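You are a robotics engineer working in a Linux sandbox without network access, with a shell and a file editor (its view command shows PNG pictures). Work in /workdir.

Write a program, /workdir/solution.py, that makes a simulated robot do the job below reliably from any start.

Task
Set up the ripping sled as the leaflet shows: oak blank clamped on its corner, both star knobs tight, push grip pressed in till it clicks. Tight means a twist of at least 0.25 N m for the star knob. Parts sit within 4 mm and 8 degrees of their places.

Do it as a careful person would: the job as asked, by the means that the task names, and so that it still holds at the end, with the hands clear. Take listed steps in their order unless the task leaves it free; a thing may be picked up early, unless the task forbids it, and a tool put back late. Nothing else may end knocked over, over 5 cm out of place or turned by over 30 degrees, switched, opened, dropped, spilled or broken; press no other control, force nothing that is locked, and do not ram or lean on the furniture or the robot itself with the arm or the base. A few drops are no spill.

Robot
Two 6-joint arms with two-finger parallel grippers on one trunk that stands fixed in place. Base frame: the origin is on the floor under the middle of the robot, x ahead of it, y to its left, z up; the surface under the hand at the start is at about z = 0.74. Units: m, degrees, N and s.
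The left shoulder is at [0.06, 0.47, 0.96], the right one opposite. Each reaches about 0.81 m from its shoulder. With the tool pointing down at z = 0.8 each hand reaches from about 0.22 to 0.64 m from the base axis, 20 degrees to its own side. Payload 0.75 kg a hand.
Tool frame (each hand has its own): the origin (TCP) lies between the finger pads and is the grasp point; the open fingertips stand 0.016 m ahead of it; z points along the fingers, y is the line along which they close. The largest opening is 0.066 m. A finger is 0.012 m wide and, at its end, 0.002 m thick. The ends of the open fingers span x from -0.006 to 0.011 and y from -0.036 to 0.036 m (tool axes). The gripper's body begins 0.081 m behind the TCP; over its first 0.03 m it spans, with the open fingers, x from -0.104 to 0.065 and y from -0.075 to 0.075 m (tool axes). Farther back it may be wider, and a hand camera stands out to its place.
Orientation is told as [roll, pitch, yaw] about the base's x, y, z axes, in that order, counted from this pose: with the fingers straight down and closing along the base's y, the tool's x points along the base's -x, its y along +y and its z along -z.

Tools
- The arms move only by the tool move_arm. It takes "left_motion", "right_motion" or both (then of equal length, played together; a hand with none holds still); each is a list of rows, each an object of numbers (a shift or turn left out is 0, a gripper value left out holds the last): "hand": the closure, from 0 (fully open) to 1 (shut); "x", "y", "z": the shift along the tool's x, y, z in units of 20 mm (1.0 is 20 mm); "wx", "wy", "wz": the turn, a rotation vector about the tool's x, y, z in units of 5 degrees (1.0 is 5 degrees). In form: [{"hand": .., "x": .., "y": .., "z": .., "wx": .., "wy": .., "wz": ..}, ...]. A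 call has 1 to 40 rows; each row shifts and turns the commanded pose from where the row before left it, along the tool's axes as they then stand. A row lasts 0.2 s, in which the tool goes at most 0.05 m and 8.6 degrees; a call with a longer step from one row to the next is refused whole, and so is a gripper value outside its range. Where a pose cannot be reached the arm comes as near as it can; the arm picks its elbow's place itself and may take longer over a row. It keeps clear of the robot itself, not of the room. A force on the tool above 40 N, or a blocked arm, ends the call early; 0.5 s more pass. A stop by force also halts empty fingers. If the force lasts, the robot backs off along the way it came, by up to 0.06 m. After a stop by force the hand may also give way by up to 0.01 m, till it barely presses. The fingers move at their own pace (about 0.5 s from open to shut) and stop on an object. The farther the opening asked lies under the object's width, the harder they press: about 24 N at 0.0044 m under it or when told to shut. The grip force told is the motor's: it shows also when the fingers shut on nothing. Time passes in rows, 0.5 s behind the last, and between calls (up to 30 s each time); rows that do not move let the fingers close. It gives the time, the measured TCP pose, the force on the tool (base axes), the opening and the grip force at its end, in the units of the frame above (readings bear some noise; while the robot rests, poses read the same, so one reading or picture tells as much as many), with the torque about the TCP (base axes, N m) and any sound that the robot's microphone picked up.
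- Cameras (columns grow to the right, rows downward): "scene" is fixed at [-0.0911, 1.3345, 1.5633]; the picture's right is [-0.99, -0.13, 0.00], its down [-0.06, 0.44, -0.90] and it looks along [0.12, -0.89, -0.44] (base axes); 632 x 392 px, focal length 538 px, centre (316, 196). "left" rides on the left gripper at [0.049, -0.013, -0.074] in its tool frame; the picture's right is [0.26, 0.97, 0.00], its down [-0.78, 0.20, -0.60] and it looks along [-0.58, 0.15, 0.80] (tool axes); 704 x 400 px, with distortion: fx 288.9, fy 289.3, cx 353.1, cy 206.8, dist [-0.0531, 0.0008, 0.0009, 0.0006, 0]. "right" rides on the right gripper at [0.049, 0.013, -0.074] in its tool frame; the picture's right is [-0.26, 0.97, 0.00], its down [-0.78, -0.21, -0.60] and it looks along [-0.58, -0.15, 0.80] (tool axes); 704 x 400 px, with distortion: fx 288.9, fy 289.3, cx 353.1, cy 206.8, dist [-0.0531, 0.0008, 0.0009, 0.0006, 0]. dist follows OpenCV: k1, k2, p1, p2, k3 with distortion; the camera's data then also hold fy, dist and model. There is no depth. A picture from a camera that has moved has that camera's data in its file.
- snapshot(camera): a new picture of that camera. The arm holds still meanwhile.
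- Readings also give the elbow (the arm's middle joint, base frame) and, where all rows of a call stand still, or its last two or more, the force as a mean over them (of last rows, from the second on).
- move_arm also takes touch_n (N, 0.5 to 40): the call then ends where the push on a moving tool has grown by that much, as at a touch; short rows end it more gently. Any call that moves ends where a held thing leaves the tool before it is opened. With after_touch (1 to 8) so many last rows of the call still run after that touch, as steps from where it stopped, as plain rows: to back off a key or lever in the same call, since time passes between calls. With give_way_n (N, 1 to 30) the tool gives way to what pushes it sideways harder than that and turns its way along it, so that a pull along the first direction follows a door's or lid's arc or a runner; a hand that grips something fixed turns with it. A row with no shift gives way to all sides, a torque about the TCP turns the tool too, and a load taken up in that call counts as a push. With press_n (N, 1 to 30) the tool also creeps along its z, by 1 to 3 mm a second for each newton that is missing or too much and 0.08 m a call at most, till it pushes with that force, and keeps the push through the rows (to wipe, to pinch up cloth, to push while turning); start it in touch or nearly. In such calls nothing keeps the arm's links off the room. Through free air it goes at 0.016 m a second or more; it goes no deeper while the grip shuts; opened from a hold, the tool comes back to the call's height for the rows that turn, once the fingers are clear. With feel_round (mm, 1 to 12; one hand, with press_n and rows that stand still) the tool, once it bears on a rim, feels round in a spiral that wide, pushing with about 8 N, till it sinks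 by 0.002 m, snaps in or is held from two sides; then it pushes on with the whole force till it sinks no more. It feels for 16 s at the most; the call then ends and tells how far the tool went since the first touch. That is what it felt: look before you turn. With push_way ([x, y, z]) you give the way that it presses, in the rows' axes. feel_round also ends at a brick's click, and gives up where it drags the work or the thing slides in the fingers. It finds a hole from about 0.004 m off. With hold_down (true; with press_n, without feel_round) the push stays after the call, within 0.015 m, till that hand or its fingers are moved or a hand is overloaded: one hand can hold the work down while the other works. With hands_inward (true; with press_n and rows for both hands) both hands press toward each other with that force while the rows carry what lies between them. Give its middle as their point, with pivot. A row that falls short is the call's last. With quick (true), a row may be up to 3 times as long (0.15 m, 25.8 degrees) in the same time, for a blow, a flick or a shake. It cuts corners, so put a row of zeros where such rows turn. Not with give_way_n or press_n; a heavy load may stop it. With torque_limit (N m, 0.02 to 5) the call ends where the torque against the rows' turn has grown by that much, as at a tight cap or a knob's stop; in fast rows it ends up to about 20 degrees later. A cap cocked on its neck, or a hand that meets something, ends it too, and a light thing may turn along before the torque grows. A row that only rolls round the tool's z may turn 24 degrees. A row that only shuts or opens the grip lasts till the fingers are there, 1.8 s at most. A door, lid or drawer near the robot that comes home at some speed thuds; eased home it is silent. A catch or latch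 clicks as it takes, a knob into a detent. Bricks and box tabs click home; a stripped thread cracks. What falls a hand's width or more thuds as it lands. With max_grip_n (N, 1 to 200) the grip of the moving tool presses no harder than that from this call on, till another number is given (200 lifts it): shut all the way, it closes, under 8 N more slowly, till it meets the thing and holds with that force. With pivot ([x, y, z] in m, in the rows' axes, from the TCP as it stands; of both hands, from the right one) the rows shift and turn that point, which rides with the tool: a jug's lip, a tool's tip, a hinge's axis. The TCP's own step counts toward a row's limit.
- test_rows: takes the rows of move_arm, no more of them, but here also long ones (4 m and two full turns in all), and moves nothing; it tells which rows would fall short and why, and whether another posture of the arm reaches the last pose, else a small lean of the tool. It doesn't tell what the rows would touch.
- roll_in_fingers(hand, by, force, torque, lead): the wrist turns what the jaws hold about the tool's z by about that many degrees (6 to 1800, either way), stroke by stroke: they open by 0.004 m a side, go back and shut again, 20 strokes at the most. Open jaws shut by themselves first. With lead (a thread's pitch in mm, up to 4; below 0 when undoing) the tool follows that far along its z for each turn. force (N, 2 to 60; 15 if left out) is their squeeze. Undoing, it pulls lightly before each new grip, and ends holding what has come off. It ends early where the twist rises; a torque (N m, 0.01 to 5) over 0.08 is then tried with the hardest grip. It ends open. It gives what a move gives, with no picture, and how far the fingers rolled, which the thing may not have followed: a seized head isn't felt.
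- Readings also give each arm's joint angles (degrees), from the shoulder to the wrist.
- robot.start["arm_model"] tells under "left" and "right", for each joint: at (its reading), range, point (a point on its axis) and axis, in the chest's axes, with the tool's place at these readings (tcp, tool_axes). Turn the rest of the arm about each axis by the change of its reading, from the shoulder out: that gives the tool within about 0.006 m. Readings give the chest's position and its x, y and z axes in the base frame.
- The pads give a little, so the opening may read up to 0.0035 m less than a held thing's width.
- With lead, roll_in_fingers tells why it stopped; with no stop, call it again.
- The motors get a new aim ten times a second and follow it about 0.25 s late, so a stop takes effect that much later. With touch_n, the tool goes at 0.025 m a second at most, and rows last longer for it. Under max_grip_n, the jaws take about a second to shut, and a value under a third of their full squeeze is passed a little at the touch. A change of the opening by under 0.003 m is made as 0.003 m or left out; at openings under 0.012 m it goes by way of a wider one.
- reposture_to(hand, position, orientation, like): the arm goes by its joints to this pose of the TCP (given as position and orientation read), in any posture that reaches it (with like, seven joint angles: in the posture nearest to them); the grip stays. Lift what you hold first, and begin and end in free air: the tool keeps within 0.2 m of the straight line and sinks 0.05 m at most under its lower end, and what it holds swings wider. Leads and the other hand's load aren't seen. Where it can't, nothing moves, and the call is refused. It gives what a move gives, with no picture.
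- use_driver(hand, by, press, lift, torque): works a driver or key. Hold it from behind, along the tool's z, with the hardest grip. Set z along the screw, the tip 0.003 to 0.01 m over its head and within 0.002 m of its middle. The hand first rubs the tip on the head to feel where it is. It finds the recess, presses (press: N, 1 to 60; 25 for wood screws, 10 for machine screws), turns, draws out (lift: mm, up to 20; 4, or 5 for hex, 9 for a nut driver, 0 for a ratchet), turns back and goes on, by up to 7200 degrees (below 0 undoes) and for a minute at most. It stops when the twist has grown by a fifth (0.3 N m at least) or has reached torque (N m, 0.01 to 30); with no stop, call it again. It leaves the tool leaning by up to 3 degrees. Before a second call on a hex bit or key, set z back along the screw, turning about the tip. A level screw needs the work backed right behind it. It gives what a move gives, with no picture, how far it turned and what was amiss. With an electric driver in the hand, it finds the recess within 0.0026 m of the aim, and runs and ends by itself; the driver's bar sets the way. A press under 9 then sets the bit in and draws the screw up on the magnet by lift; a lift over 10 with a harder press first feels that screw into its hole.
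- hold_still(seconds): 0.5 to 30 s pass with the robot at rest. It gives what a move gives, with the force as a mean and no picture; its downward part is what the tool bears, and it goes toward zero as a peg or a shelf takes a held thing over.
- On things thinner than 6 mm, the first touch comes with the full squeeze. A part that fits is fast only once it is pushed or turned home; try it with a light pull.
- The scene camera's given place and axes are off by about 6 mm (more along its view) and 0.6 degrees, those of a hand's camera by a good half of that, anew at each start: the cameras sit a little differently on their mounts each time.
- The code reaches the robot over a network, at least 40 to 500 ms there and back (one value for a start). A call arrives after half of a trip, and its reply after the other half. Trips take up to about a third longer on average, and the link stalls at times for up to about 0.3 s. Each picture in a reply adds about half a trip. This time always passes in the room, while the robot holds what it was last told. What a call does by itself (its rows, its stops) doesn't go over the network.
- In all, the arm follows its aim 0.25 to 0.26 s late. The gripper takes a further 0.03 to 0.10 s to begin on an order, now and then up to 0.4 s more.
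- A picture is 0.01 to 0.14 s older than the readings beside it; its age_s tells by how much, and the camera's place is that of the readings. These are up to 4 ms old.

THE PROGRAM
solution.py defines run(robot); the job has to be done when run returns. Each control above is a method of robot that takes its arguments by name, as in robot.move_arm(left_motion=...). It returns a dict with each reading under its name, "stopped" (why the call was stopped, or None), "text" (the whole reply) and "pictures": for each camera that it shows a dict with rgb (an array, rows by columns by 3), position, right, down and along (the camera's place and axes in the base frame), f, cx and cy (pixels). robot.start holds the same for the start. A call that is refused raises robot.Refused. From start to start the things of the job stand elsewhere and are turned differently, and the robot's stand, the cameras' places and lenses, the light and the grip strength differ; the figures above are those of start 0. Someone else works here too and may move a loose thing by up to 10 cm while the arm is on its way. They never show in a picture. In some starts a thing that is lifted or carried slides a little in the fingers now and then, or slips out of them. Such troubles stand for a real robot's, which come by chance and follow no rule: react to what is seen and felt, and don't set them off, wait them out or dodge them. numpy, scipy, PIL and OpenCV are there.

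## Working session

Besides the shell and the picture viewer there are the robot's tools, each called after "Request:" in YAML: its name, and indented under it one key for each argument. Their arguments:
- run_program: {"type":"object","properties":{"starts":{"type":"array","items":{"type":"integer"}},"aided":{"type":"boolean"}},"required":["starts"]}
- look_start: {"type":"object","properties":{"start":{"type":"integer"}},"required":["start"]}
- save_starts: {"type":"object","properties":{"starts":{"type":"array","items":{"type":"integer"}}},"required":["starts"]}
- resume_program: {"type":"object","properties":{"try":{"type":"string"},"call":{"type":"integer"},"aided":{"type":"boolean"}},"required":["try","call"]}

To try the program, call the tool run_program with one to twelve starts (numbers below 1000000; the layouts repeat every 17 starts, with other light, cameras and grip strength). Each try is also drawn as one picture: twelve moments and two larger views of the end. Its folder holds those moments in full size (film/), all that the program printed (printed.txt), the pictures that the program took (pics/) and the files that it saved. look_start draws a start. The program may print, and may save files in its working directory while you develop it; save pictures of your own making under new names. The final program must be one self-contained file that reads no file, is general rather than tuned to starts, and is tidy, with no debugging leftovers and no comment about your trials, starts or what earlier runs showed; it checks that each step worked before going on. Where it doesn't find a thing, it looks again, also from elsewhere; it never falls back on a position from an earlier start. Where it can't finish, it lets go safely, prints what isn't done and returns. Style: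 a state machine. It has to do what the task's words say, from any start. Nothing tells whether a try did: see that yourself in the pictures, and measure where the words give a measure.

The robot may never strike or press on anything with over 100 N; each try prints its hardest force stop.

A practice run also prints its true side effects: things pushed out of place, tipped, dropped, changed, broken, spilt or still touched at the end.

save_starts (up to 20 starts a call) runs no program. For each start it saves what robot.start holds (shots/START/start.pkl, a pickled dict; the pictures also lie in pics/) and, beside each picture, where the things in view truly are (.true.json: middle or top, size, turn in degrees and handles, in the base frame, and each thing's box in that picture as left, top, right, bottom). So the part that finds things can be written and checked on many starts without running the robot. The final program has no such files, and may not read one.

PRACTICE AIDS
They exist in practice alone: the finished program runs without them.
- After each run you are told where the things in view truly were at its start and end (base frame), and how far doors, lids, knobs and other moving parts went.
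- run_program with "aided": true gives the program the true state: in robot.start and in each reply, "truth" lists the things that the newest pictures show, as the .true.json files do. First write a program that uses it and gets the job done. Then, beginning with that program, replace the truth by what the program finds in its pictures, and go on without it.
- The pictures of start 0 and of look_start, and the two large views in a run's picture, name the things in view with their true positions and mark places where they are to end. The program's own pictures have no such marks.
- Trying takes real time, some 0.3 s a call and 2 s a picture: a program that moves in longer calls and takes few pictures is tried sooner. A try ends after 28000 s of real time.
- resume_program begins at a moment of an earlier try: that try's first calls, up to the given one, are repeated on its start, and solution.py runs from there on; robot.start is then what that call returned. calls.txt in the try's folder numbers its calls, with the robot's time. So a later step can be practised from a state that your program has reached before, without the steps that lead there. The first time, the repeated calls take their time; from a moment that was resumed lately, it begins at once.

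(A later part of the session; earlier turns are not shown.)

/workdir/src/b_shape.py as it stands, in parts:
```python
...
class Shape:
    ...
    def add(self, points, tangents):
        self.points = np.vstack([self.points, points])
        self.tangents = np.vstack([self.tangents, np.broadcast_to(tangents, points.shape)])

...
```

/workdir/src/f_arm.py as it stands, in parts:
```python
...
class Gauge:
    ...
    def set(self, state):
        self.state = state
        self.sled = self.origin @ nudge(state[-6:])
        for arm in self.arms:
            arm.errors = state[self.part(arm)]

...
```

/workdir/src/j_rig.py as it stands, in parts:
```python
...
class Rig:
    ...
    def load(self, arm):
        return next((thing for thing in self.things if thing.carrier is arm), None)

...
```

View /workdir/v/b.png

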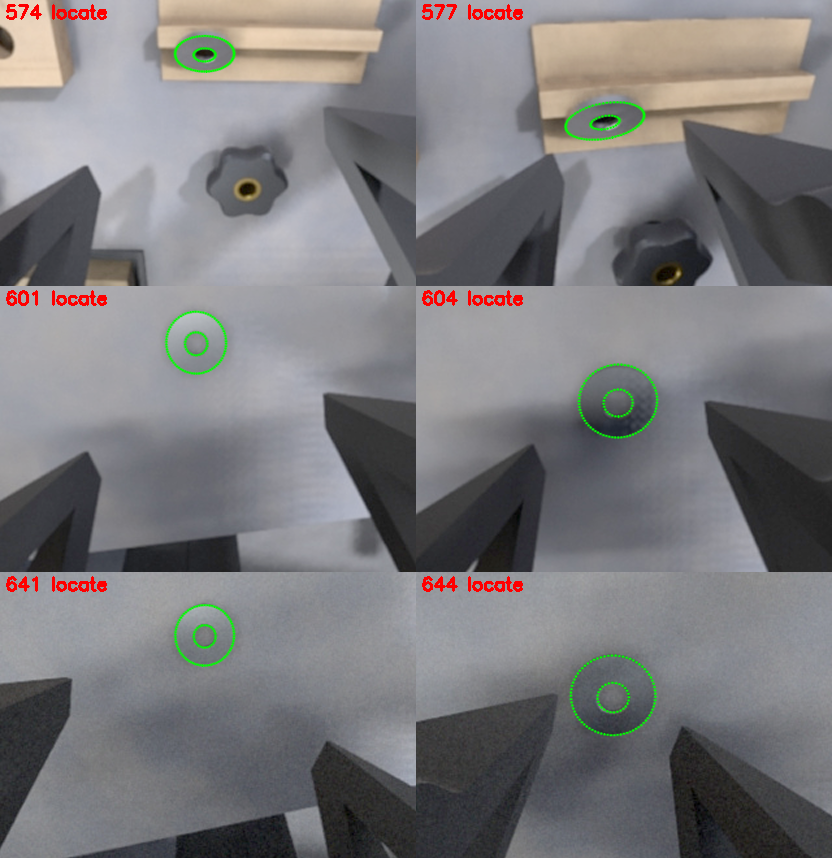

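View /workdir/v/a.png

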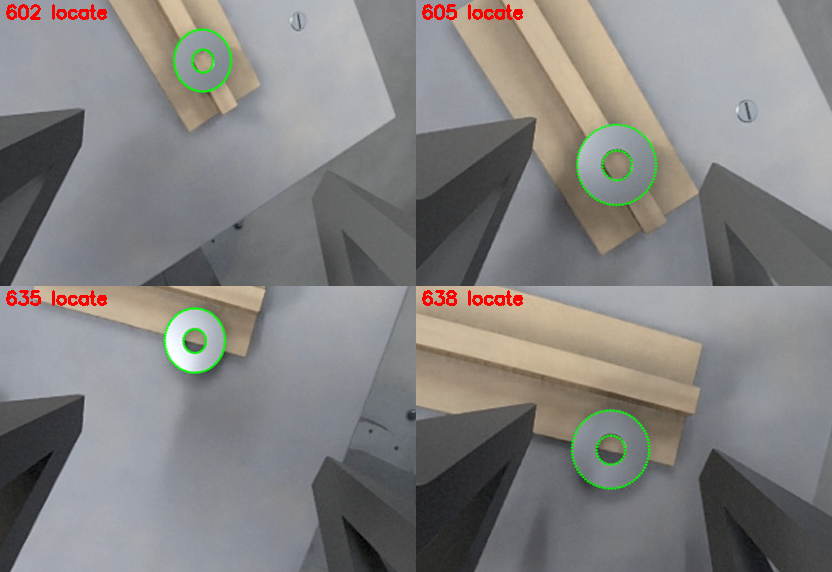

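```bash
cd /workdir && cat src/h_find.py | sed -n 1,260p; sed -n 1,18p src/d_hand.py
```

```text
from g_space import *


# ---------------------------------------------------------------- finding things

NO_MATCH = Match(np.eye(4), np.zeros((6, 6)), 0.0, 0)


def best(matches):
    return max(matches, key=lambda match: match.merit, default=NO_MATCH)


def surest(matches):
    return sorted(matches, key=lambda match: -match.sureness)


class Thing:
    """A thing on the table, in a hand, or in its seat on the sled."""

    def __init__(self, kind, pose, carrier=None):
        self.kind = kind
        self.place(pose, carrier)

    def place(self, pose, carrier=None, snug=False):
        """It is at this pose, and from now on rides with the carrier, if any; a snug one can't move on it."""
        self.carrier, self.local, self.snug = carrier, inv(carrier.pose()) @ pose if carrier else pose, snug

    @property
    def pose(self):
        return self.carrier.pose() @ self.local if self.carrier else self.local

    @property
    def middle(self):
        return apply(self.pose, self.kind.middle)


def bodies(things, but=None):
    return [(thing.kind.shape, thing.pose) for thing in things if thing is not but]


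def likeness(view, tint):
    """How much each pixel has this tint; no tint at all stands for black. Glare makes a strong tint paler."""
    colour, way, full = view.colour(), np.float32(unit(tint)), norm(tint)
    strength = np.clip(colour[..., :2] @ way, 0.75 * full if full > 0.5 else full, full)
    off = np.linalg.norm(colour[..., :2] - strength[..., None] * way, axis=2) / (0.045 + 0.14 * strength)
    return np.exp(-0.5 * off ** 2) * (1 if any(tint) else np.clip(-colour[..., 2] / 0.25 - 0.4, 0, 1))


def from_above(sight, image, height):
    """The image laid on a level plane, cell by cell; zero where it doesn't reach."""
    x, y = Space.X[::4, ::4], Space.Y[::4, ::4]
    seen = apply(inv(sight.camera), np.stack([x, y, np.full(x.shape, height)], -1))
    covered = (seen[..., 2] > 0.55 * np.hypot(seen[..., 0], seen[..., 1])) & (np.linalg.norm(seen, axis=2) < 0.62)
    at = np.dstack([sight.view.pixels(seen), covered]).astype(np.float32)
    at = cv2.warpAffine(at, np.array([[4.0, 0, 0], [0, 4, 0]]), Space.X.shape[::-1])
    return cv2.remap(image, np.where(at[..., 2:] > 0.999, at[..., :2], np.float32(-9)), None, cv2.INTER_NEAREST)


def colour_seeds(kind, way, sights, floor, taken, count):
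    """The places on the table where the pictures show the most of this kind's colour within its footprint."""
    middle, level = apply(way, kind.middle), floor + np.median(apply(way, kind.cloud)[:, 2])
    total = sum(from_above(sight, np.float32(np.dstack([likeness(sight.view, kind.tint) * sight.view.free,
                                                        sight.view.free])), level) for sight in sights)
    plan = total[..., 0] / (total[..., 1] + 0.4 + len(sights) / 12) * ~taken
    footprint = (apply(way, kind.cloud) - middle)[:, :2]
    half = int(kind.radius / Space.CELL) + 6
    yaws, responses = np.arange(0, 180, 6 if kind.radius > 0.045 else 30) * DEG, []
    for yaw in yaws:
        inside = np.zeros((2 * half + 1,) * 2, np.float32)
        corners = np.rint((footprint @ rot_z(yaw)[:2, :2].T)[:, ::-1] / Space.CELL + half).astype(np.int32)
        cv2.fillConvexPoly(inside, cv2.convexHull(corners), 1)
        around = cv2.dilate(inside, np.ones((9, 9))) - inside
        responses.append(cv2.filter2D(plan, -1, inside / inside.sum() - 0.7 * around / around.sum()))
    best, seeds = np.max(responses, 0), []
    while len(seeds) < count and best.max() > 0.12:
        cell = np.unravel_index(best.argmax(), best.shape)
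        spot = (Space.X[cell], Space.Y[cell], floor)
        seeds.append(frame(rot_z(yaws[np.argmax([response[cell] for response in responses])]), spot))
        best[np.hypot(Space.X - spot[0], Space.Y - spot[1]) < max(0.025, kind.radius / 2)] = 0
    return seeds


def nearest(sights, kind, spot, count):
    """The sights that show the most of a thing at this spot from nearest by."""
    ring = spot + np.c_[polygon(0.7 * kind.radius), np.full(12, 0.01)]
    worth = []
    for sight in sights:
        seen = apply(inv(sight.camera), ring)
        worth.append((sight.view.shows(sight.view.pixels(seen)) & (seen[:, 2] > 0.03)).mean() / norm(seen.mean(0)))
    return [sights[k] for k in np.argsort(worth)[::-1][:count] if worth[k] > 1.1]


def resting(kind, pose, across, turn, rise, lean):
    """How far a resting thing may be from a pose, in its own axes; millimetres and degrees."""
    change = adjoint(inv(pose) @ shift(*apply(pose, kind.middle)))
    return change @ spread(across, across, rise, lean, lean, turn) @ change.T


def squared(kind, pose, table):
    """The nearest pose in which a thing rests squarely on the table, the rail or the sled; None if it is far from any."""
    way = kind.rests[kind.lying(pose)]
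    ups = (way @ kind.alike)[:, 2, :3] @ pose[:3, :3].T
    up, middle = ups[ups[:, 2].argmax()], apply(pose, kind.middle)
    heights = table + apply(way, kind.middle)[2] + mm(0, 12, 21)
    height = heights[np.abs(heights - middle[2]).argmin()]
    if up[2] < math.cos(9 * DEG) or abs(height - middle[2]) > 4.5 * MM:
        return None
    return frame(rot(np.cross(up, UP)) @ pose[:3, :3], [*middle[:2], height]) @ shift(*-kind.middle)


def lay_over(kind, pose, cov, sights, others, widths=(4, 2.5, 1.5, 1, 0.8)):
    return fit([(sight.view, sight.camera, others) for sight in sights], kind.shape, pose, cov, widths)


def search(kind, way, seed, reach, sights, others, keep=2):
    """Looks for a thing that lies this way within reach of the seed, and gives its best matches."""
    sights = nearest(sights, kind, seed[:3, 3], 6)
    if not sights:
        return []
    if kind.radius > 0.045:
        yaws = [a + half for a in range(-8, 9, 4) for half in (0, 180)[:3 - kind.turns]]
    else:
        upright = abs(way[2, 2]) > 0.99
        yaws = [0] if upright and kind.round else np.arange(0, 360 / (kind.turns if upright else 1), 12)
    steps = np.arange(-reach, reach + MM, 3 * MM)
    shifts = np.array([shift(x, y) for x in steps for y in steps])
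    poses, scores = [], []
    for yaw in yaws:
        pose = seed @ frame(rot_z(yaw * DEG)) @ shift(*-apply(way, kind.middle)[:2]) @ way
        poses.append(shifts @ pose)
        scores.append(sum(scan(sight.view, kind.shape, inv(sight.camera) @ pose, inv(pose) @ poses[-1],
                               5 if norm(sight.camera[:3, 3] - seed[:3, 3]) > 0.22 else 9, 80) for sight in sights[:3]))
    return [lay_over(kind, pose, resting(kind, pose, 4, 6, *((3, 7) if kind.leans else (1, 0.3))), sights, others)
            for pose in peaks(np.concatenate(scores), np.concatenate(poses), keep, 9 * MM)]


def roam(sight, shape, pose, cov, others, reach=42):
    """Looks for the sled within so many millimetres, and some degrees, of a pose."""
    steps, heights = np.linspace(-reach, reach, 15), (-20, 0, 20) if cov[2, 2] > (3 * MM) ** 2 else (0,)
    motions = np.array([frame(rot_z(a * DEG), mm(x, y, z))
                        for a in range(-12, 13, 3) for x in steps for y in steps for z in heights])
    scores = scan(sight.view, shape, inv(sight.camera) @ pose, motions, 13)
    return best(fit([(sight.view, sight.camera, others)], shape, pose, cov, (8, 5, 3, 2, 1.2, 0.8, 0.8), pose @ motion)
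                for motion in peaks(scores, motions, 4, reach / 5 * MM))


def find_sled(sight, shape, table, cov):
    """The best match for the sled anywhere in a picture."""
    seeds = colour_seeds(SLED, SLED.rests[0], [sight], table, np.zeros(Space.X.shape, bool), 2)
    return best(roam(sight, shape, seed @ frame(rot_z(turn)) @ SLED.rests[0], cov, []) for seed in seeds for turn in circle(2))


def tinted(kind, pose, sights):
    """How much of this kind's colour the pictures show at a pose."""
    inner = apply(pose, 0.6 * kind.cloud[::5] + 0.4 * kind.middle)
    values = []
    for sight in nearest(sights, kind, apply(pose, kind.middle), 4):
        row, col, shown = sight.view.cell(sight.view.pixels(apply(inv(sight.camera), inner)))
        values += list(likeness(sight.view, kind.tint)[row[shown], col[shown]])
    return np.mean(values) if values else 0.0


def footprints(things, table, margin=0.0):
    heights = np.zeros(Space.X.shape, np.float32)
    for shape, pose in bodies(things):
        Space.stamp(heights, shape, shift(z=-table) @ pose)
    return cv2.distanceTransform(np.uint8(heights < MM), cv2.DIST_L2, 3) * Space.CELL <= margin


def apart(kind, pose, thing):
    """Whether a thing of this kind at this pose is clear of another one's inside."""
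    inner = apply(inv(thing.pose) @ pose, 0.5 * (kind.cloud[::4] + kind.middle))
    within = np.any([(inner @ planes[:, :3].T < planes[:, 3]).all(1) for planes, _ in thing.kind.shape.solids], 0)
    return within.mean() < 0.15 and (thing.kind is not kind or norm(apply(pose, kind.middle) - thing.middle) > 0.014)


def is_new(kind, match, sights, known):
    """Whether there is room for a thing of this kind at a match, and its colour; a close match needs less of that."""
    least = np.interp(match.sureness, (0.5, 0.7), (0.4, 0.15))
    return (all(apart(kind, match.pose, thing) for thing in known)
            and (not any(kind.tint) or tinted(kind, match.pose, sights) > least))


def seeds_for(kind, sights, table, known, count):
    """Where to look for so many things of a kind as they are laid out: each a way to lie, a spot and the reach round it."""
    if kind is WASHER:
        return [(way, thing.pose @ shift(x, 0, 12 * MM - 1.4 * way[2, 3]), 24 * MM)
                for way in kind.rests for thing in known if thing.kind is RAIL for x in mm(-24, 24)]
    way, taken, spares = kind.rests[0], footprints(known, table), 3 if kind.radius > 0.045 else 11
    return [(way, seed, 12 * MM) for seed in colour_seeds(kind, way, sights, table, taken, count + spares)]


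def find(kind, seeds, sights, known, count):
    """Up to so many things of this kind near the seeds that are not among the known ones."""
    others, found = bodies(known), []
    matches = [match for way, seed, reach in seeds for match in search(kind, way, seed, reach, sights, others)]
    for match in surest(matches):
        if len(found) >= count and is_new(kind, match, sights, known + found): say("   next", kind.name, match.merit, match.sureness, apply(match.pose, kind.middle) / MM); break  #dev
        if len(found) < count and match.sureness > 0.43 and is_new(kind, match, sights, known + found):
            found.append(Thing(kind, match.pose))
            say("found", kind.name, match.merit, match.sureness, found[-1].middle / MM, "lying", kind.lying(match.pose))  #dev
    return found


def lies(kind):
    """The turns in which a thing can lie on level ground, at small steps."""
    step, turns = min(12 * DEG, 7 * MM / kind.radius), []
    for way in kind.rests[:1 if kind is WASHER else None]:
        alike = kind.turns if abs(way[2, 2]) > 0.99 else 1
        turns += [rot_z(yaw) @ way[:3, :3] for yaw in np.arange(0, (360 / alike - 4) * DEG, step)]
    return turns


def tumbles(kind):
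    """Turns of all sorts."""
    return Rotation.random(500 if kind.round else 3000, random_state=0).as_matrix()


def fallen(kind, turns, spot, reach, sights, ground, propped):
    """The scores and the poses of the best guesses for a thing that lies on the ground within reach of a spot.

    A propped thing has to lie where the ground is uneven.
    """
    steps, marks, poses = np.arange(-reach, reach + MM, 4 * MM), [0.0], [np.eye(4)]
    spots = np.array([(spot[0] + x, spot[1] + y, ground.table) for x in steps for y in steps])
    sights = nearest(sights, kind, np.r_[spot[:2], ground.table], 3)
    tints = [cv2.blur(likeness(sight.view, kind.tint), (5, 5)) for sight in sights if any(kind.tint)]
    backs = [inv(sight.camera) for sight in sights]
    for turn in turns if sights else ():
        cloud = (kind.cloud[::len(kind.cloud) // 50] - kind.middle) @ turn.T
        under = ground.heights[Space.cells(spots[:, None] + cloud)]
        middles = spots + np.outer((under - cloud[:, 2]).max(1), UP)
        if propped:
            middles = middles[np.ptp(ground.heights[Space.cells(spots[:, None] + 1.25 * cloud)], axis=1) > 2 * MM]
        if tints:
            cells = [sight.view.cell(sight.view.pixels(apply(back, middles))) for sight, back in zip(sights, backs)]
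            shares = [(tint[row, col] - 0.22) * shown for tint, (row, col, shown) in zip(tints, cells)]
            middles = middles[sum(shares) > 0]
        if len(middles):
            pose = frame(turn, middles.mean(0)) @ shift(*-kind.middle)
            motions = np.tile(np.eye(4), (len(middles), 1, 1))
            motions[:, :3, 3] = (middles - middles.mean(0)) @ turn
            scores = np.mean([scan(sight.view, kind.shape, back @ pose, motions, 5 if norm(apply(back, spot)) > 0.22 else 9, 60)
                              for sight, back in zip(sights, backs)], 0)
            chosen = np.argsort(-scores)[:1 + 60 // len(turns)]
            marks, poses = marks + list(scores[chosen]), poses + list(pose @ motions[chosen])
    return np.array(marks), np.array(poses)


def misfit(kind, pose, ground, known):
    """How far a thing at this pose would sink into the table or a known thing, or float over them."""
    points = apply(pose, kind.cloud[::3])
    sunk = [np.sort(thing.kind.shape.depth(apply(inv(thing.pose), points)))[-4] for thing in known]
    heights = points[:, 2] - ground.table
    return max(sunk + [-heights.min(), (heights - ground.heights[Space.cells(points)]).min()])


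def likeliest(kind, poses, lean, sights, ground, known):
    """The matches, surest first, that these guesses lead to; the thing may lean by so many degrees."""
    others, matches = bodies(known), []
from c_view import *


# ---------------------------------------------------------------- the gripper

OPEN = 0.0661
TIP = 0.016
TIP_X = 0.0036
PAD = np.array([TIP_X, 0, TIP - 4 * MM])
# A finger's corners in millimetres: x, distance out from its pad, z.
FINGER_EDGES = [((-1.3, -0.3, 16.0), (8.4, -0.3, 16.0)), ((-1.3, -0.3, 16.0), (-22.9, 6.0, -43.3)),
                ((8.4, 2.3, 16.0), (17.3, 21.4, -28.3)), ((2.4, 1.8, -1.7), (-12.8, 6.0, -43.3)),
                ((2.4, 1.8, -1.7), (9.5, 5.5, -38.3))]
FINGER_BLADE = [(-1.3, -0.3, 16), (8.4, -0.3, 16), (8.4, 2.3, 16), (-1.3, 2.3, 16), (19, 5, -34), (18.5, 24, -34),
                (-30, 8, -62), (-20, 30, -62), (16, 8, -62), (16, 34, -62)]
FINGER_ROOT = [(x, y, z) for y in (6, 28) for x, z in ((19, -34), (27, -42), (28, -51), (22, -58), (14, -70), (-10, -70))]
```

```bash
cd /workdir && cat t3.py; ls v/*.pkl; cat x7.py; ./py - <<'EOF'
import json,glob
for n in range(17):
    fs=glob.glob(f'shots/{n}/pics/*.true.json'); s=set()
    for f in fs:
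        d=json.load(open(f)); d=d if isinstance(d,list) else d.get('things',d)
        for t in d:
            if isinstance(t,dict) and 'washer' in str(t.get('name')): s.add((tuple(t.get('middle',())),tuple(t.get('size',()))))
    print(n,s)
EOF
```

```text
"""t3.py world[/seed] ...   world = N or RUN:call"""
from off import *
class R:
    def __init__(s,n): s.start=pickle.load(open(f'shots/{n}/start.pkl','rb'))
def world(name):
    if ':' in name:
        run,call=name.split(':'); log=load_log(run); job=load_job(log,int(call) if call else sorted(log['keeps'])[1]); job.foreman.prospects={}; return job
    n=int(name); W=pickle.load(open(f'v/world{n}.pkl','rb')); job=Job(R(n)); rig=job.rig; rig.things=things=[Thing(ALL[k],p) for k,p in W['things']]; rig.sled=things[0]
    rig.clutter=W['H']*~(footprints(things,.74,.012)&(W['H']<.03)); fp=footprints(things,.74,.008); hull=np.zeros(fp.shape,np.uint8); cv2.fillConvexPoly(hull,cv2.convexHull(np.argwhere(fp)[:,::-1].astype(np.int32)),1)
    rig.bare=(W['bare']|footprints(things[1:],.74,.012))&(cv2.dilate(hull,np.ones((13,13)))>0); return job
def disturb(rig,t,rng):
    sp=rig.chart([t])
    for _ in range(100):
        a=rng.uniform(0,6.28); d=rng.uniform(.04,.1); m=shift(*t.middle); P=shift(d*math.cos(a),d*math.sin(a))@m@frame(rot_z(rng.uniform(-.6,.6)))@inv(m)@t.pose
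        c=apply(P,t.kind.middle); r,cc=Space.cells(apply(P,t.kind.cloud))
        if cv2.dilate(sp.heights,np.ones((9,9)))[r,cc].max()<1e-3 and .27<c[0]<.73 and min(norm(c-a.shoulder) for a in rig.arms)<.79:
            t.place(P); rig.clutter[footprints([t],rig.table,.015)]=0; return c
def simulate(arg):
    name,_,seed=arg.partition('/'); job=world(name); rig=job.rig; t0=time.time(); txt=''; F=job.foreman; rng=np.random.default_rng(int(seed or 0)); when=[]
    if seed:
        far=[t for t in rig.things[1:] if t.kind.pinches and t.kind is not WASHER and t.middle[0]>.5]; when=[far[i] for i in rng.permutation(len(far))[:2]]
    for it in range(45):
        seats=job.open_seats()
        if not seats: break
        if not F.loose(seats[0].kind): txt+=' none'; seats[0].done=True; continue
        p=F.rescue(); tag='!' if p else ''
        p=p or F.deliver(seats)
        if not p: p=F.unblock(F.loose(seats[0].kind)); tag='U'
        if not p:
            t=F.loose(seats[0].kind)[0]; txt+=f' NOPLAN-{seats[0].kind.name[-4:]}{(t.middle[:2]/MM).round()}y{heading(t.pose[:3,0])/DEG:.0f}'; t.place(rig.sled.pose@seats[0].pose); seats[0].thing=t; seats[0].done=True; continue
        if p.thing in when:
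            when.remove(p.thing); c=disturb(rig,p.thing,rng); F.prospects.pop(p.thing,None); txt+=f" <{p.thing.kind.name.split()[-1][:2]}>"; continue
        if not seed or p.cost>9 or tag: txt+=f" {tag}{p.thing.kind.name.split()[-1][:2]}:{p.hold.arm.side[0].upper()}{tl(p.thing.pose@p.hold.grasp)}{'>' if p.seat else '~'}{tl(p.target@p.hold.shut)}({p.cost:.0f})"
        p.thing.place(p.target)
        if p.seat:
            p.seat.thing=p.thing; p.seat.done=True
            if p.seat.kind is KNOB and not seed:
                h,a=F.planner(p.thing).stroke(p.seat); txt+=f"[{h.arm.side[0]}{tl(h.grasp)}x{a/DEG:.0f}({h.cost:.0f})]"
    else: txt+=' ENDLESS'
    print(arg,f'{time.time()-t0:.0f}s',txt,flush=True)
if __name__=='__main__':
    for a in sys.argv[1:]: simulate(a)
v/ba005.pkl
v/bad0.pkl
v/bad1.pkl
v/bad2.pkl
v/bad5.pkl
v/cases.pkl
v/examines.pkl
v/fing.pkl
v/grid_023_start0.pkl
v/grid_023_start1.pkl
v/grid_023_start3.pkl
v/grid_023_start4.pkl
v/grid_023_start5.pkl
v/grid_023_start6.pkl
v/mounts008.pkl
v/obs008.pkl
v/poses005.pkl
v/res0.pkl
v/res1.pkl
v/res_neg.pkl
v/res_pos.pkl
v/resp0.pkl
v/resp1.pkl
v/survey13.pkl
v/tints.pkl
v/views008.pkl
v/world0.pkl
v/world1.pkl
v/world10.pkl
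v/world11.pkl
v/world2.pkl
v/world3.pkl
v/world4.pkl
v/world5.pkl
v/world6.pkl
v/world7.pkl
v/world8.pkl
v/world9.pkl
import random  #dev
CHAOS = {}  #dev
plain_play = Arm.play  #dev
def chaos_play(self, aims, hand=None, **options):  #dev
    import sys  #dev
    names = [sys._getframe(k).f_code.co_name for k in range(1, 5)]  #dev
    where = "hover" if "hover" in names and "travel" in names else "enter" if names[:3] == ["follow", "glide", "enter"] else None  #dev
    if where and self.hand > 0.9 and len(aims) > 2:  #dev
        rng = CHAOS.setdefault("rng", random.Random(int(abs(self.shoulder.sum() + self.q.sum()) * 1e6)))  #dev
        thing = next(sys._getframe(k).f_locals["thing"] for k in range(1, 5) if sys._getframe(k).f_code.co_name == where)  #dev
        if CHAOS.get(thing.kind.name, 0) < thing.kind.count and rng.random() < ((0.55 if thing.kind in (WASHER, KNOB, BAR) else 0.25) if where == "hover" else 0.07):  #dev
            CHAOS[thing.kind.name] = CHAOS.get(thing.kind.name, 0) + 1  #dev
            plain_play(self, aims[:rng.randint(1, len(aims))])  #dev
            plain_play(self, [self.aim] * 5, hand=0.0); plain_play(self, [self.aim] * 5, hand=1.0)  #dev
            say("CHAOS", where, thing.kind.name, thing.middle / MM)  #dev
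            raise Trouble("test drop")  #dev
    return plain_play(self, aims, hand, **options)  #dev
Arm.play = chaos_play  #dev
0 {((), (0.024, 0.024, 0.002))}
1 {((), (0.024, 0.024, 0.002))}
2 set()
3 {((), (0.024, 0.024, 0.002))}
4 {((), (0.024, 0.024, 0.002))}
5 {((), (0.024, 0.024, 0.002))}
6 {((), (0.024, 0.024, 0.002))}
7 {((), (0.024, 0.024, 0.002))}
8 {((), (0.024, 0.024, 0.002))}
9 {((), (0.024, 0.024, 0.002))}
10 {((), (0.024, 0.024, 0.002))}
11 {((), (0.024, 0.024, 0.002))}
12 {((), (0.024, 0.024, 0.002))}
13 {((), (0.024, 0.024, 0.002))}
14 {((), (0.024, 0.024, 0.002))}
15 {((), (0.024, 0.024, 0.002))}
16 {((), (0.024, 0.024, 0.002))}
```

```bash
cd /workdir && sed -n 258,320p src/h_find.py; grep -n "class Match" -A32 src/c_view.py; grep -h "found washer" runs/02[1-9]_*/log.txt | awk '{print $NF}' | sort | uniq -c;  grep "found washer.*lying 1" runs/02[0-9]_*/log.txt; ./py - <<'EOF'
import json,glob
for n in range(17):
    fs=glob.glob(f'shots/{n}/pics/*.true.json'); s=set()
    for f in fs:
        d=json.load(open(f)); d=d if isinstance(d,list) else d.get('things',d)
        for t in d:
            if isinstance(t,dict) and 'washer' in str(t.get('name')): s.add(json.dumps({k:v for k,v in t.items() if k not in('box','name','size')}))
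    print(n,*s)
EOF
```

```text
def likeliest(kind, poses, lean, sights, ground, known):
    """The matches, surest first, that these guesses lead to; the thing may lean by so many degrees."""
    others, matches = bodies(known), []
    for pose in poses:
        near = nearest(sights, kind, apply(pose, kind.middle), 4)
        match = lay_over(kind, pose, resting(kind, pose, 4, 8, 3, lean), near, others, (6, 4, 2.5, 1.5, 1, 0.8))
        match.bonus = 0.1 * (tinted(kind, match.pose, near) - 0.5) - 30 * max(misfit(kind, match.pose, ground, known) - 3 * MM, 0)
        if is_new(kind, match, sights, known):
            matches.append(match)
    return surest(matches)


def pick_out(kind, spot, reach, sights, ground, known):
    """The best match for a thing that lies within reach of a spot in any way at all."""
    matches, middle = [NO_MATCH], shift(*kind.middle)
    for turns, propped, count in ((lies(kind), False, 12), (tumbles(kind), True, 40)):
        if matches[0].sureness < 0.6:
            guesses = peaks(*fallen(kind, turns, spot, reach, sights, ground, propped), count, 8 * MM)
            matches = surest(matches + likeliest(kind, guesses, 10 if propped else 5, sights, ground, known))
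    for steps in np.random.default_rng(0).normal(0, np.r_[mm(2.5, 2.5, 2.5), [6 * DEG] * 3], (3, 8, 6)):
        if 0.25 < matches[0].sureness < 0.6:
            guesses = [matches[0].pose @ middle @ nudge(step) @ inv(middle) for step in steps]
            matches = surest(matches + likeliest(kind, guesses, 10, sights, ground, known))
    return matches[0]


def silhouettes(sight, things):
    """The pixels that these things cover, with a margin."""
    covered = np.zeros(sight.view.free.shape, np.uint8)
    for thing in things:
        seen = apply(inv(sight.camera) @ thing.pose, thing.kind.cloud[::3])
        seen = seen[seen[:, 2] > 0.5 * np.hypot(seen[:, 0], seen[:, 1])]
        if len(seen):
            cv2.fillConvexPoly(covered, cv2.convexHull(np.rint(sight.view.pixels(seen)).astype(np.int32)), 1)
    return cv2.dilate(covered, np.ones((11, 11))) > 0


def carve(sights, table, things):
    """How high things that aren't known reach over each cell, and which cells were seen to be bare table."""
    votes = []
    for sight in sights:
        view = sight.view
        edged = cv2.GaussianBlur(cv2.dilate(view.edges()[0], cv2.getStructuringElement(cv2.MORPH_CROSS, (3, 3))), (0, 0), 1)
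        marked = (np.linalg.norm(view.colour()[..., :2], axis=2) > 0.1) | (edged > 0.63)
        telling = (cv2.erode(view.free, np.ones((5, 5))) > 0) & ~silhouettes(sight, things)
        votes.append(np.uint8(np.dstack([marked & telling, ~marked & telling])))
    heights, standing, bare = np.zeros(Space.X.shape, np.float32), True, None
    for height in np.r_[2:40:6, 40:260:15] * MM:
        marks, clears = np.moveaxis(sum(from_above(sight, vote, table + height) for sight, vote in zip(sights, votes)), 2, 0)
        standing = standing & (marks >= 2) & (marks >= 3.0 * clears)
        heights[standing] = height * 1.25 + MM
        bare = (clears >= 2) & (clears >= 3.0 * marks) if bare is None else bare
    return cv2.dilate(cv2.erode(heights, np.ones((2, 2))), np.ones((3, 3))), bare
130:class Match:
131-    """A shape laid over the edges of one picture or more: its pose, what they tell of it, and how well it fits."""
132-
133-    def __init__(self, pose, info, score, count, weakest=0.0):
134-        self.pose, self.info, self.score, self.count = pose, info, score, count
135-        self.weakest, self.bonus = weakest, 0.0
136-
137-    @property
138-    def merit(self):
139-        return self.score * self.count / (self.count + 15)
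140-
141-    @property
142-    def sureness(self):
143-        """The merit, with as much weight on the direction in which the edges fit worst as on all the others."""
144-        return (self.score + self.weakest) / 2 * self.count / (self.count + 15) + self.bonus
145-
146-    @property
147-    def evidence(self):
148-        """How many more of its points lie on edges than would by chance."""
149-        return self.count * (self.score - 0.35)
150-
151-
152-def fit(sights, shape, prior, cov, widths=(4, 2, 1.2, 0.8), start=None):
153-    """Fits the shape's pose to sights, each a view, its camera's pose and the (shape, pose) pairs in the way."""
154-    pose = prior if start is None else start
155-    stiffness = np.linalg.inv(cov)
156-    for width in widths:
157-        probes = []
158-        for view, camera, others in sights:
159-            back = inv(camera)
160-            probes.append(probe(view, shape, back @ pose, max(3, round(2.5 * width)),
161-                                [(other, back @ where) for other, where in others]))
162-        probes = [p for p in probes if len(p[0])]
    104 0
      4 1
runs/021_start112/log.txt:[60] found washer 0.73 [ 379.3 -250.   752.7] lying 1
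runs/022_start134/log.txt:[2478] found washer 0.62 [ 377.3 -302.1  753.8] lying 1
runs/025_start27/log.txt:[60] found washer 0.78 0.76 [ 379.9 -250.3  752.7] lying 1
runs/029_start146/log.txt:[60] found washer 0.66 0.64 [ 381.1 -250.   750.9] lying 1
0 {"centre": [0.328, -0.31, 0.753], "yaw": -90.0, "tilt": 0, "foot_top_z": [0.752, 0.754]} {"centre": [0.272, -0.31, 0.753], "yaw": -90.0, "tilt": 0, "foot_top_z": [0.752, 0.754]}
1 {"centre": [0.378, -0.26, 0.753], "yaw": -90.0, "tilt": 0, "foot_top_z": [0.752, 0.754]}
2
3 {"centre": [0.382, -0.362, 0.753], "yaw": -85.0, "tilt": 0, "foot_top_z": [0.752, 0.754]} {"centre": [0.434, -0.362, 0.753], "yaw": -95.0, "tilt": 0, "foot_top_z": [0.752, 0.754]}
4 {"centre": [0.377, -0.258, 0.753], "yaw": -88.0, "tilt": 0, "foot_top_z": [0.752, 0.754]} {"centre": [0.319, -0.261, 0.753], "yaw": -84.0, "tilt": 0, "foot_top_z": [0.752, 0.754]}
5 {"centre": [0.37, -0.358, 0.753], "yaw": -94.0, "tilt": 0, "foot_top_z": [0.752, 0.754]} {"centre": [0.322, -0.36, 0.753], "yaw": -90.0, "tilt": 0, "foot_top_z": [0.752, 0.754]}
6 {"centre": [0.329, -0.159, 0.753], "yaw": -88.0, "tilt": 0, "foot_top_z": [0.752, 0.754]} {"centre": [0.374, -0.16, 0.753], "yaw": -90.0, "tilt": 0, "foot_top_z": [0.752, 0.754]}
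7 {"centre": [0.374, -0.308, 0.753], "yaw": -93.0, "tilt": 0, "foot_top_z": [0.752, 0.754]} {"centre": [0.322, -0.31, 0.753], "yaw": -90.0, "tilt": 0, "foot_top_z": [0.752, 0.754]}
8 {"centre": [0.381, -0.261, 0.753], "yaw": -94.0, "tilt": 0, "foot_top_z": [0.752, 0.754]} {"centre": [0.322, -0.26, 0.753], "yaw": -90.0, "tilt": 0, "foot_top_z": [0.752, 0.754]}
9 {"centre": [0.376, -0.357, 0.753], "yaw": -92.0, "tilt": 0, "foot_top_z": [0.752, 0.754]} {"centre": [0.329, -0.359, 0.753], "yaw": -94.0, "tilt": 0, "foot_top_z": [0.752, 0.754]}
10 {"centre": [0.376, -0.254, 0.752], "yaw": -92.0, "tilt": 41, "foot_top_z": [0.743, 0.761]} {"centre": [0.333, -0.259, 0.753], "yaw": -89.0, "tilt": 0, "foot_top_z": [0.752, 0.754]}
11 {"centre": [0.381, -0.408, 0.753], "yaw": -98.0, "tilt": 0, "foot_top_z": [0.752, 0.754]}
12 {"centre": [0.267, -0.214, 0.753], "yaw": -91.0, "tilt": 0, "foot_top_z": [0.752, 0.754]} {"centre": [0.331, -0.208, 0.753], "yaw": -86.0, "tilt": 0, "foot_top_z": [0.752, 0.754]}
13 {"centre": [0.378, -0.36, 0.753], "yaw": -90.0, "tilt": 0, "foot_top_z": [0.752, 0.754]}
14 {"centre": [0.366, -0.262, 0.753], "yaw": -89.0, "tilt": 0, "foot_top_z": [0.752, 0.754]} {"centre": [0.322, -0.26, 0.753], "yaw": -90.0, "tilt": 0, "foot_top_z": [0.752, 0.754]}
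15 {"centre": [0.327, -0.309, 0.753], "yaw": -100.0, "tilt": 0, "foot_top_z": [0.752, 0.754]} {"centre": [0.378, -0.31, 0.753], "yaw": -90.0, "tilt": 0, "foot_top_z": [0.752, 0.754]}
16 {"centre": [0.383, -0.258, 0.753], "yaw": -92.0, "tilt": 0, "foot_top_z": [0.752, 0.754]} {"centre": [0.322, -0.26, 0.753], "yaw": -90.0, "tilt": 0, "foot_top_z": [0.752, 0.754]}
```

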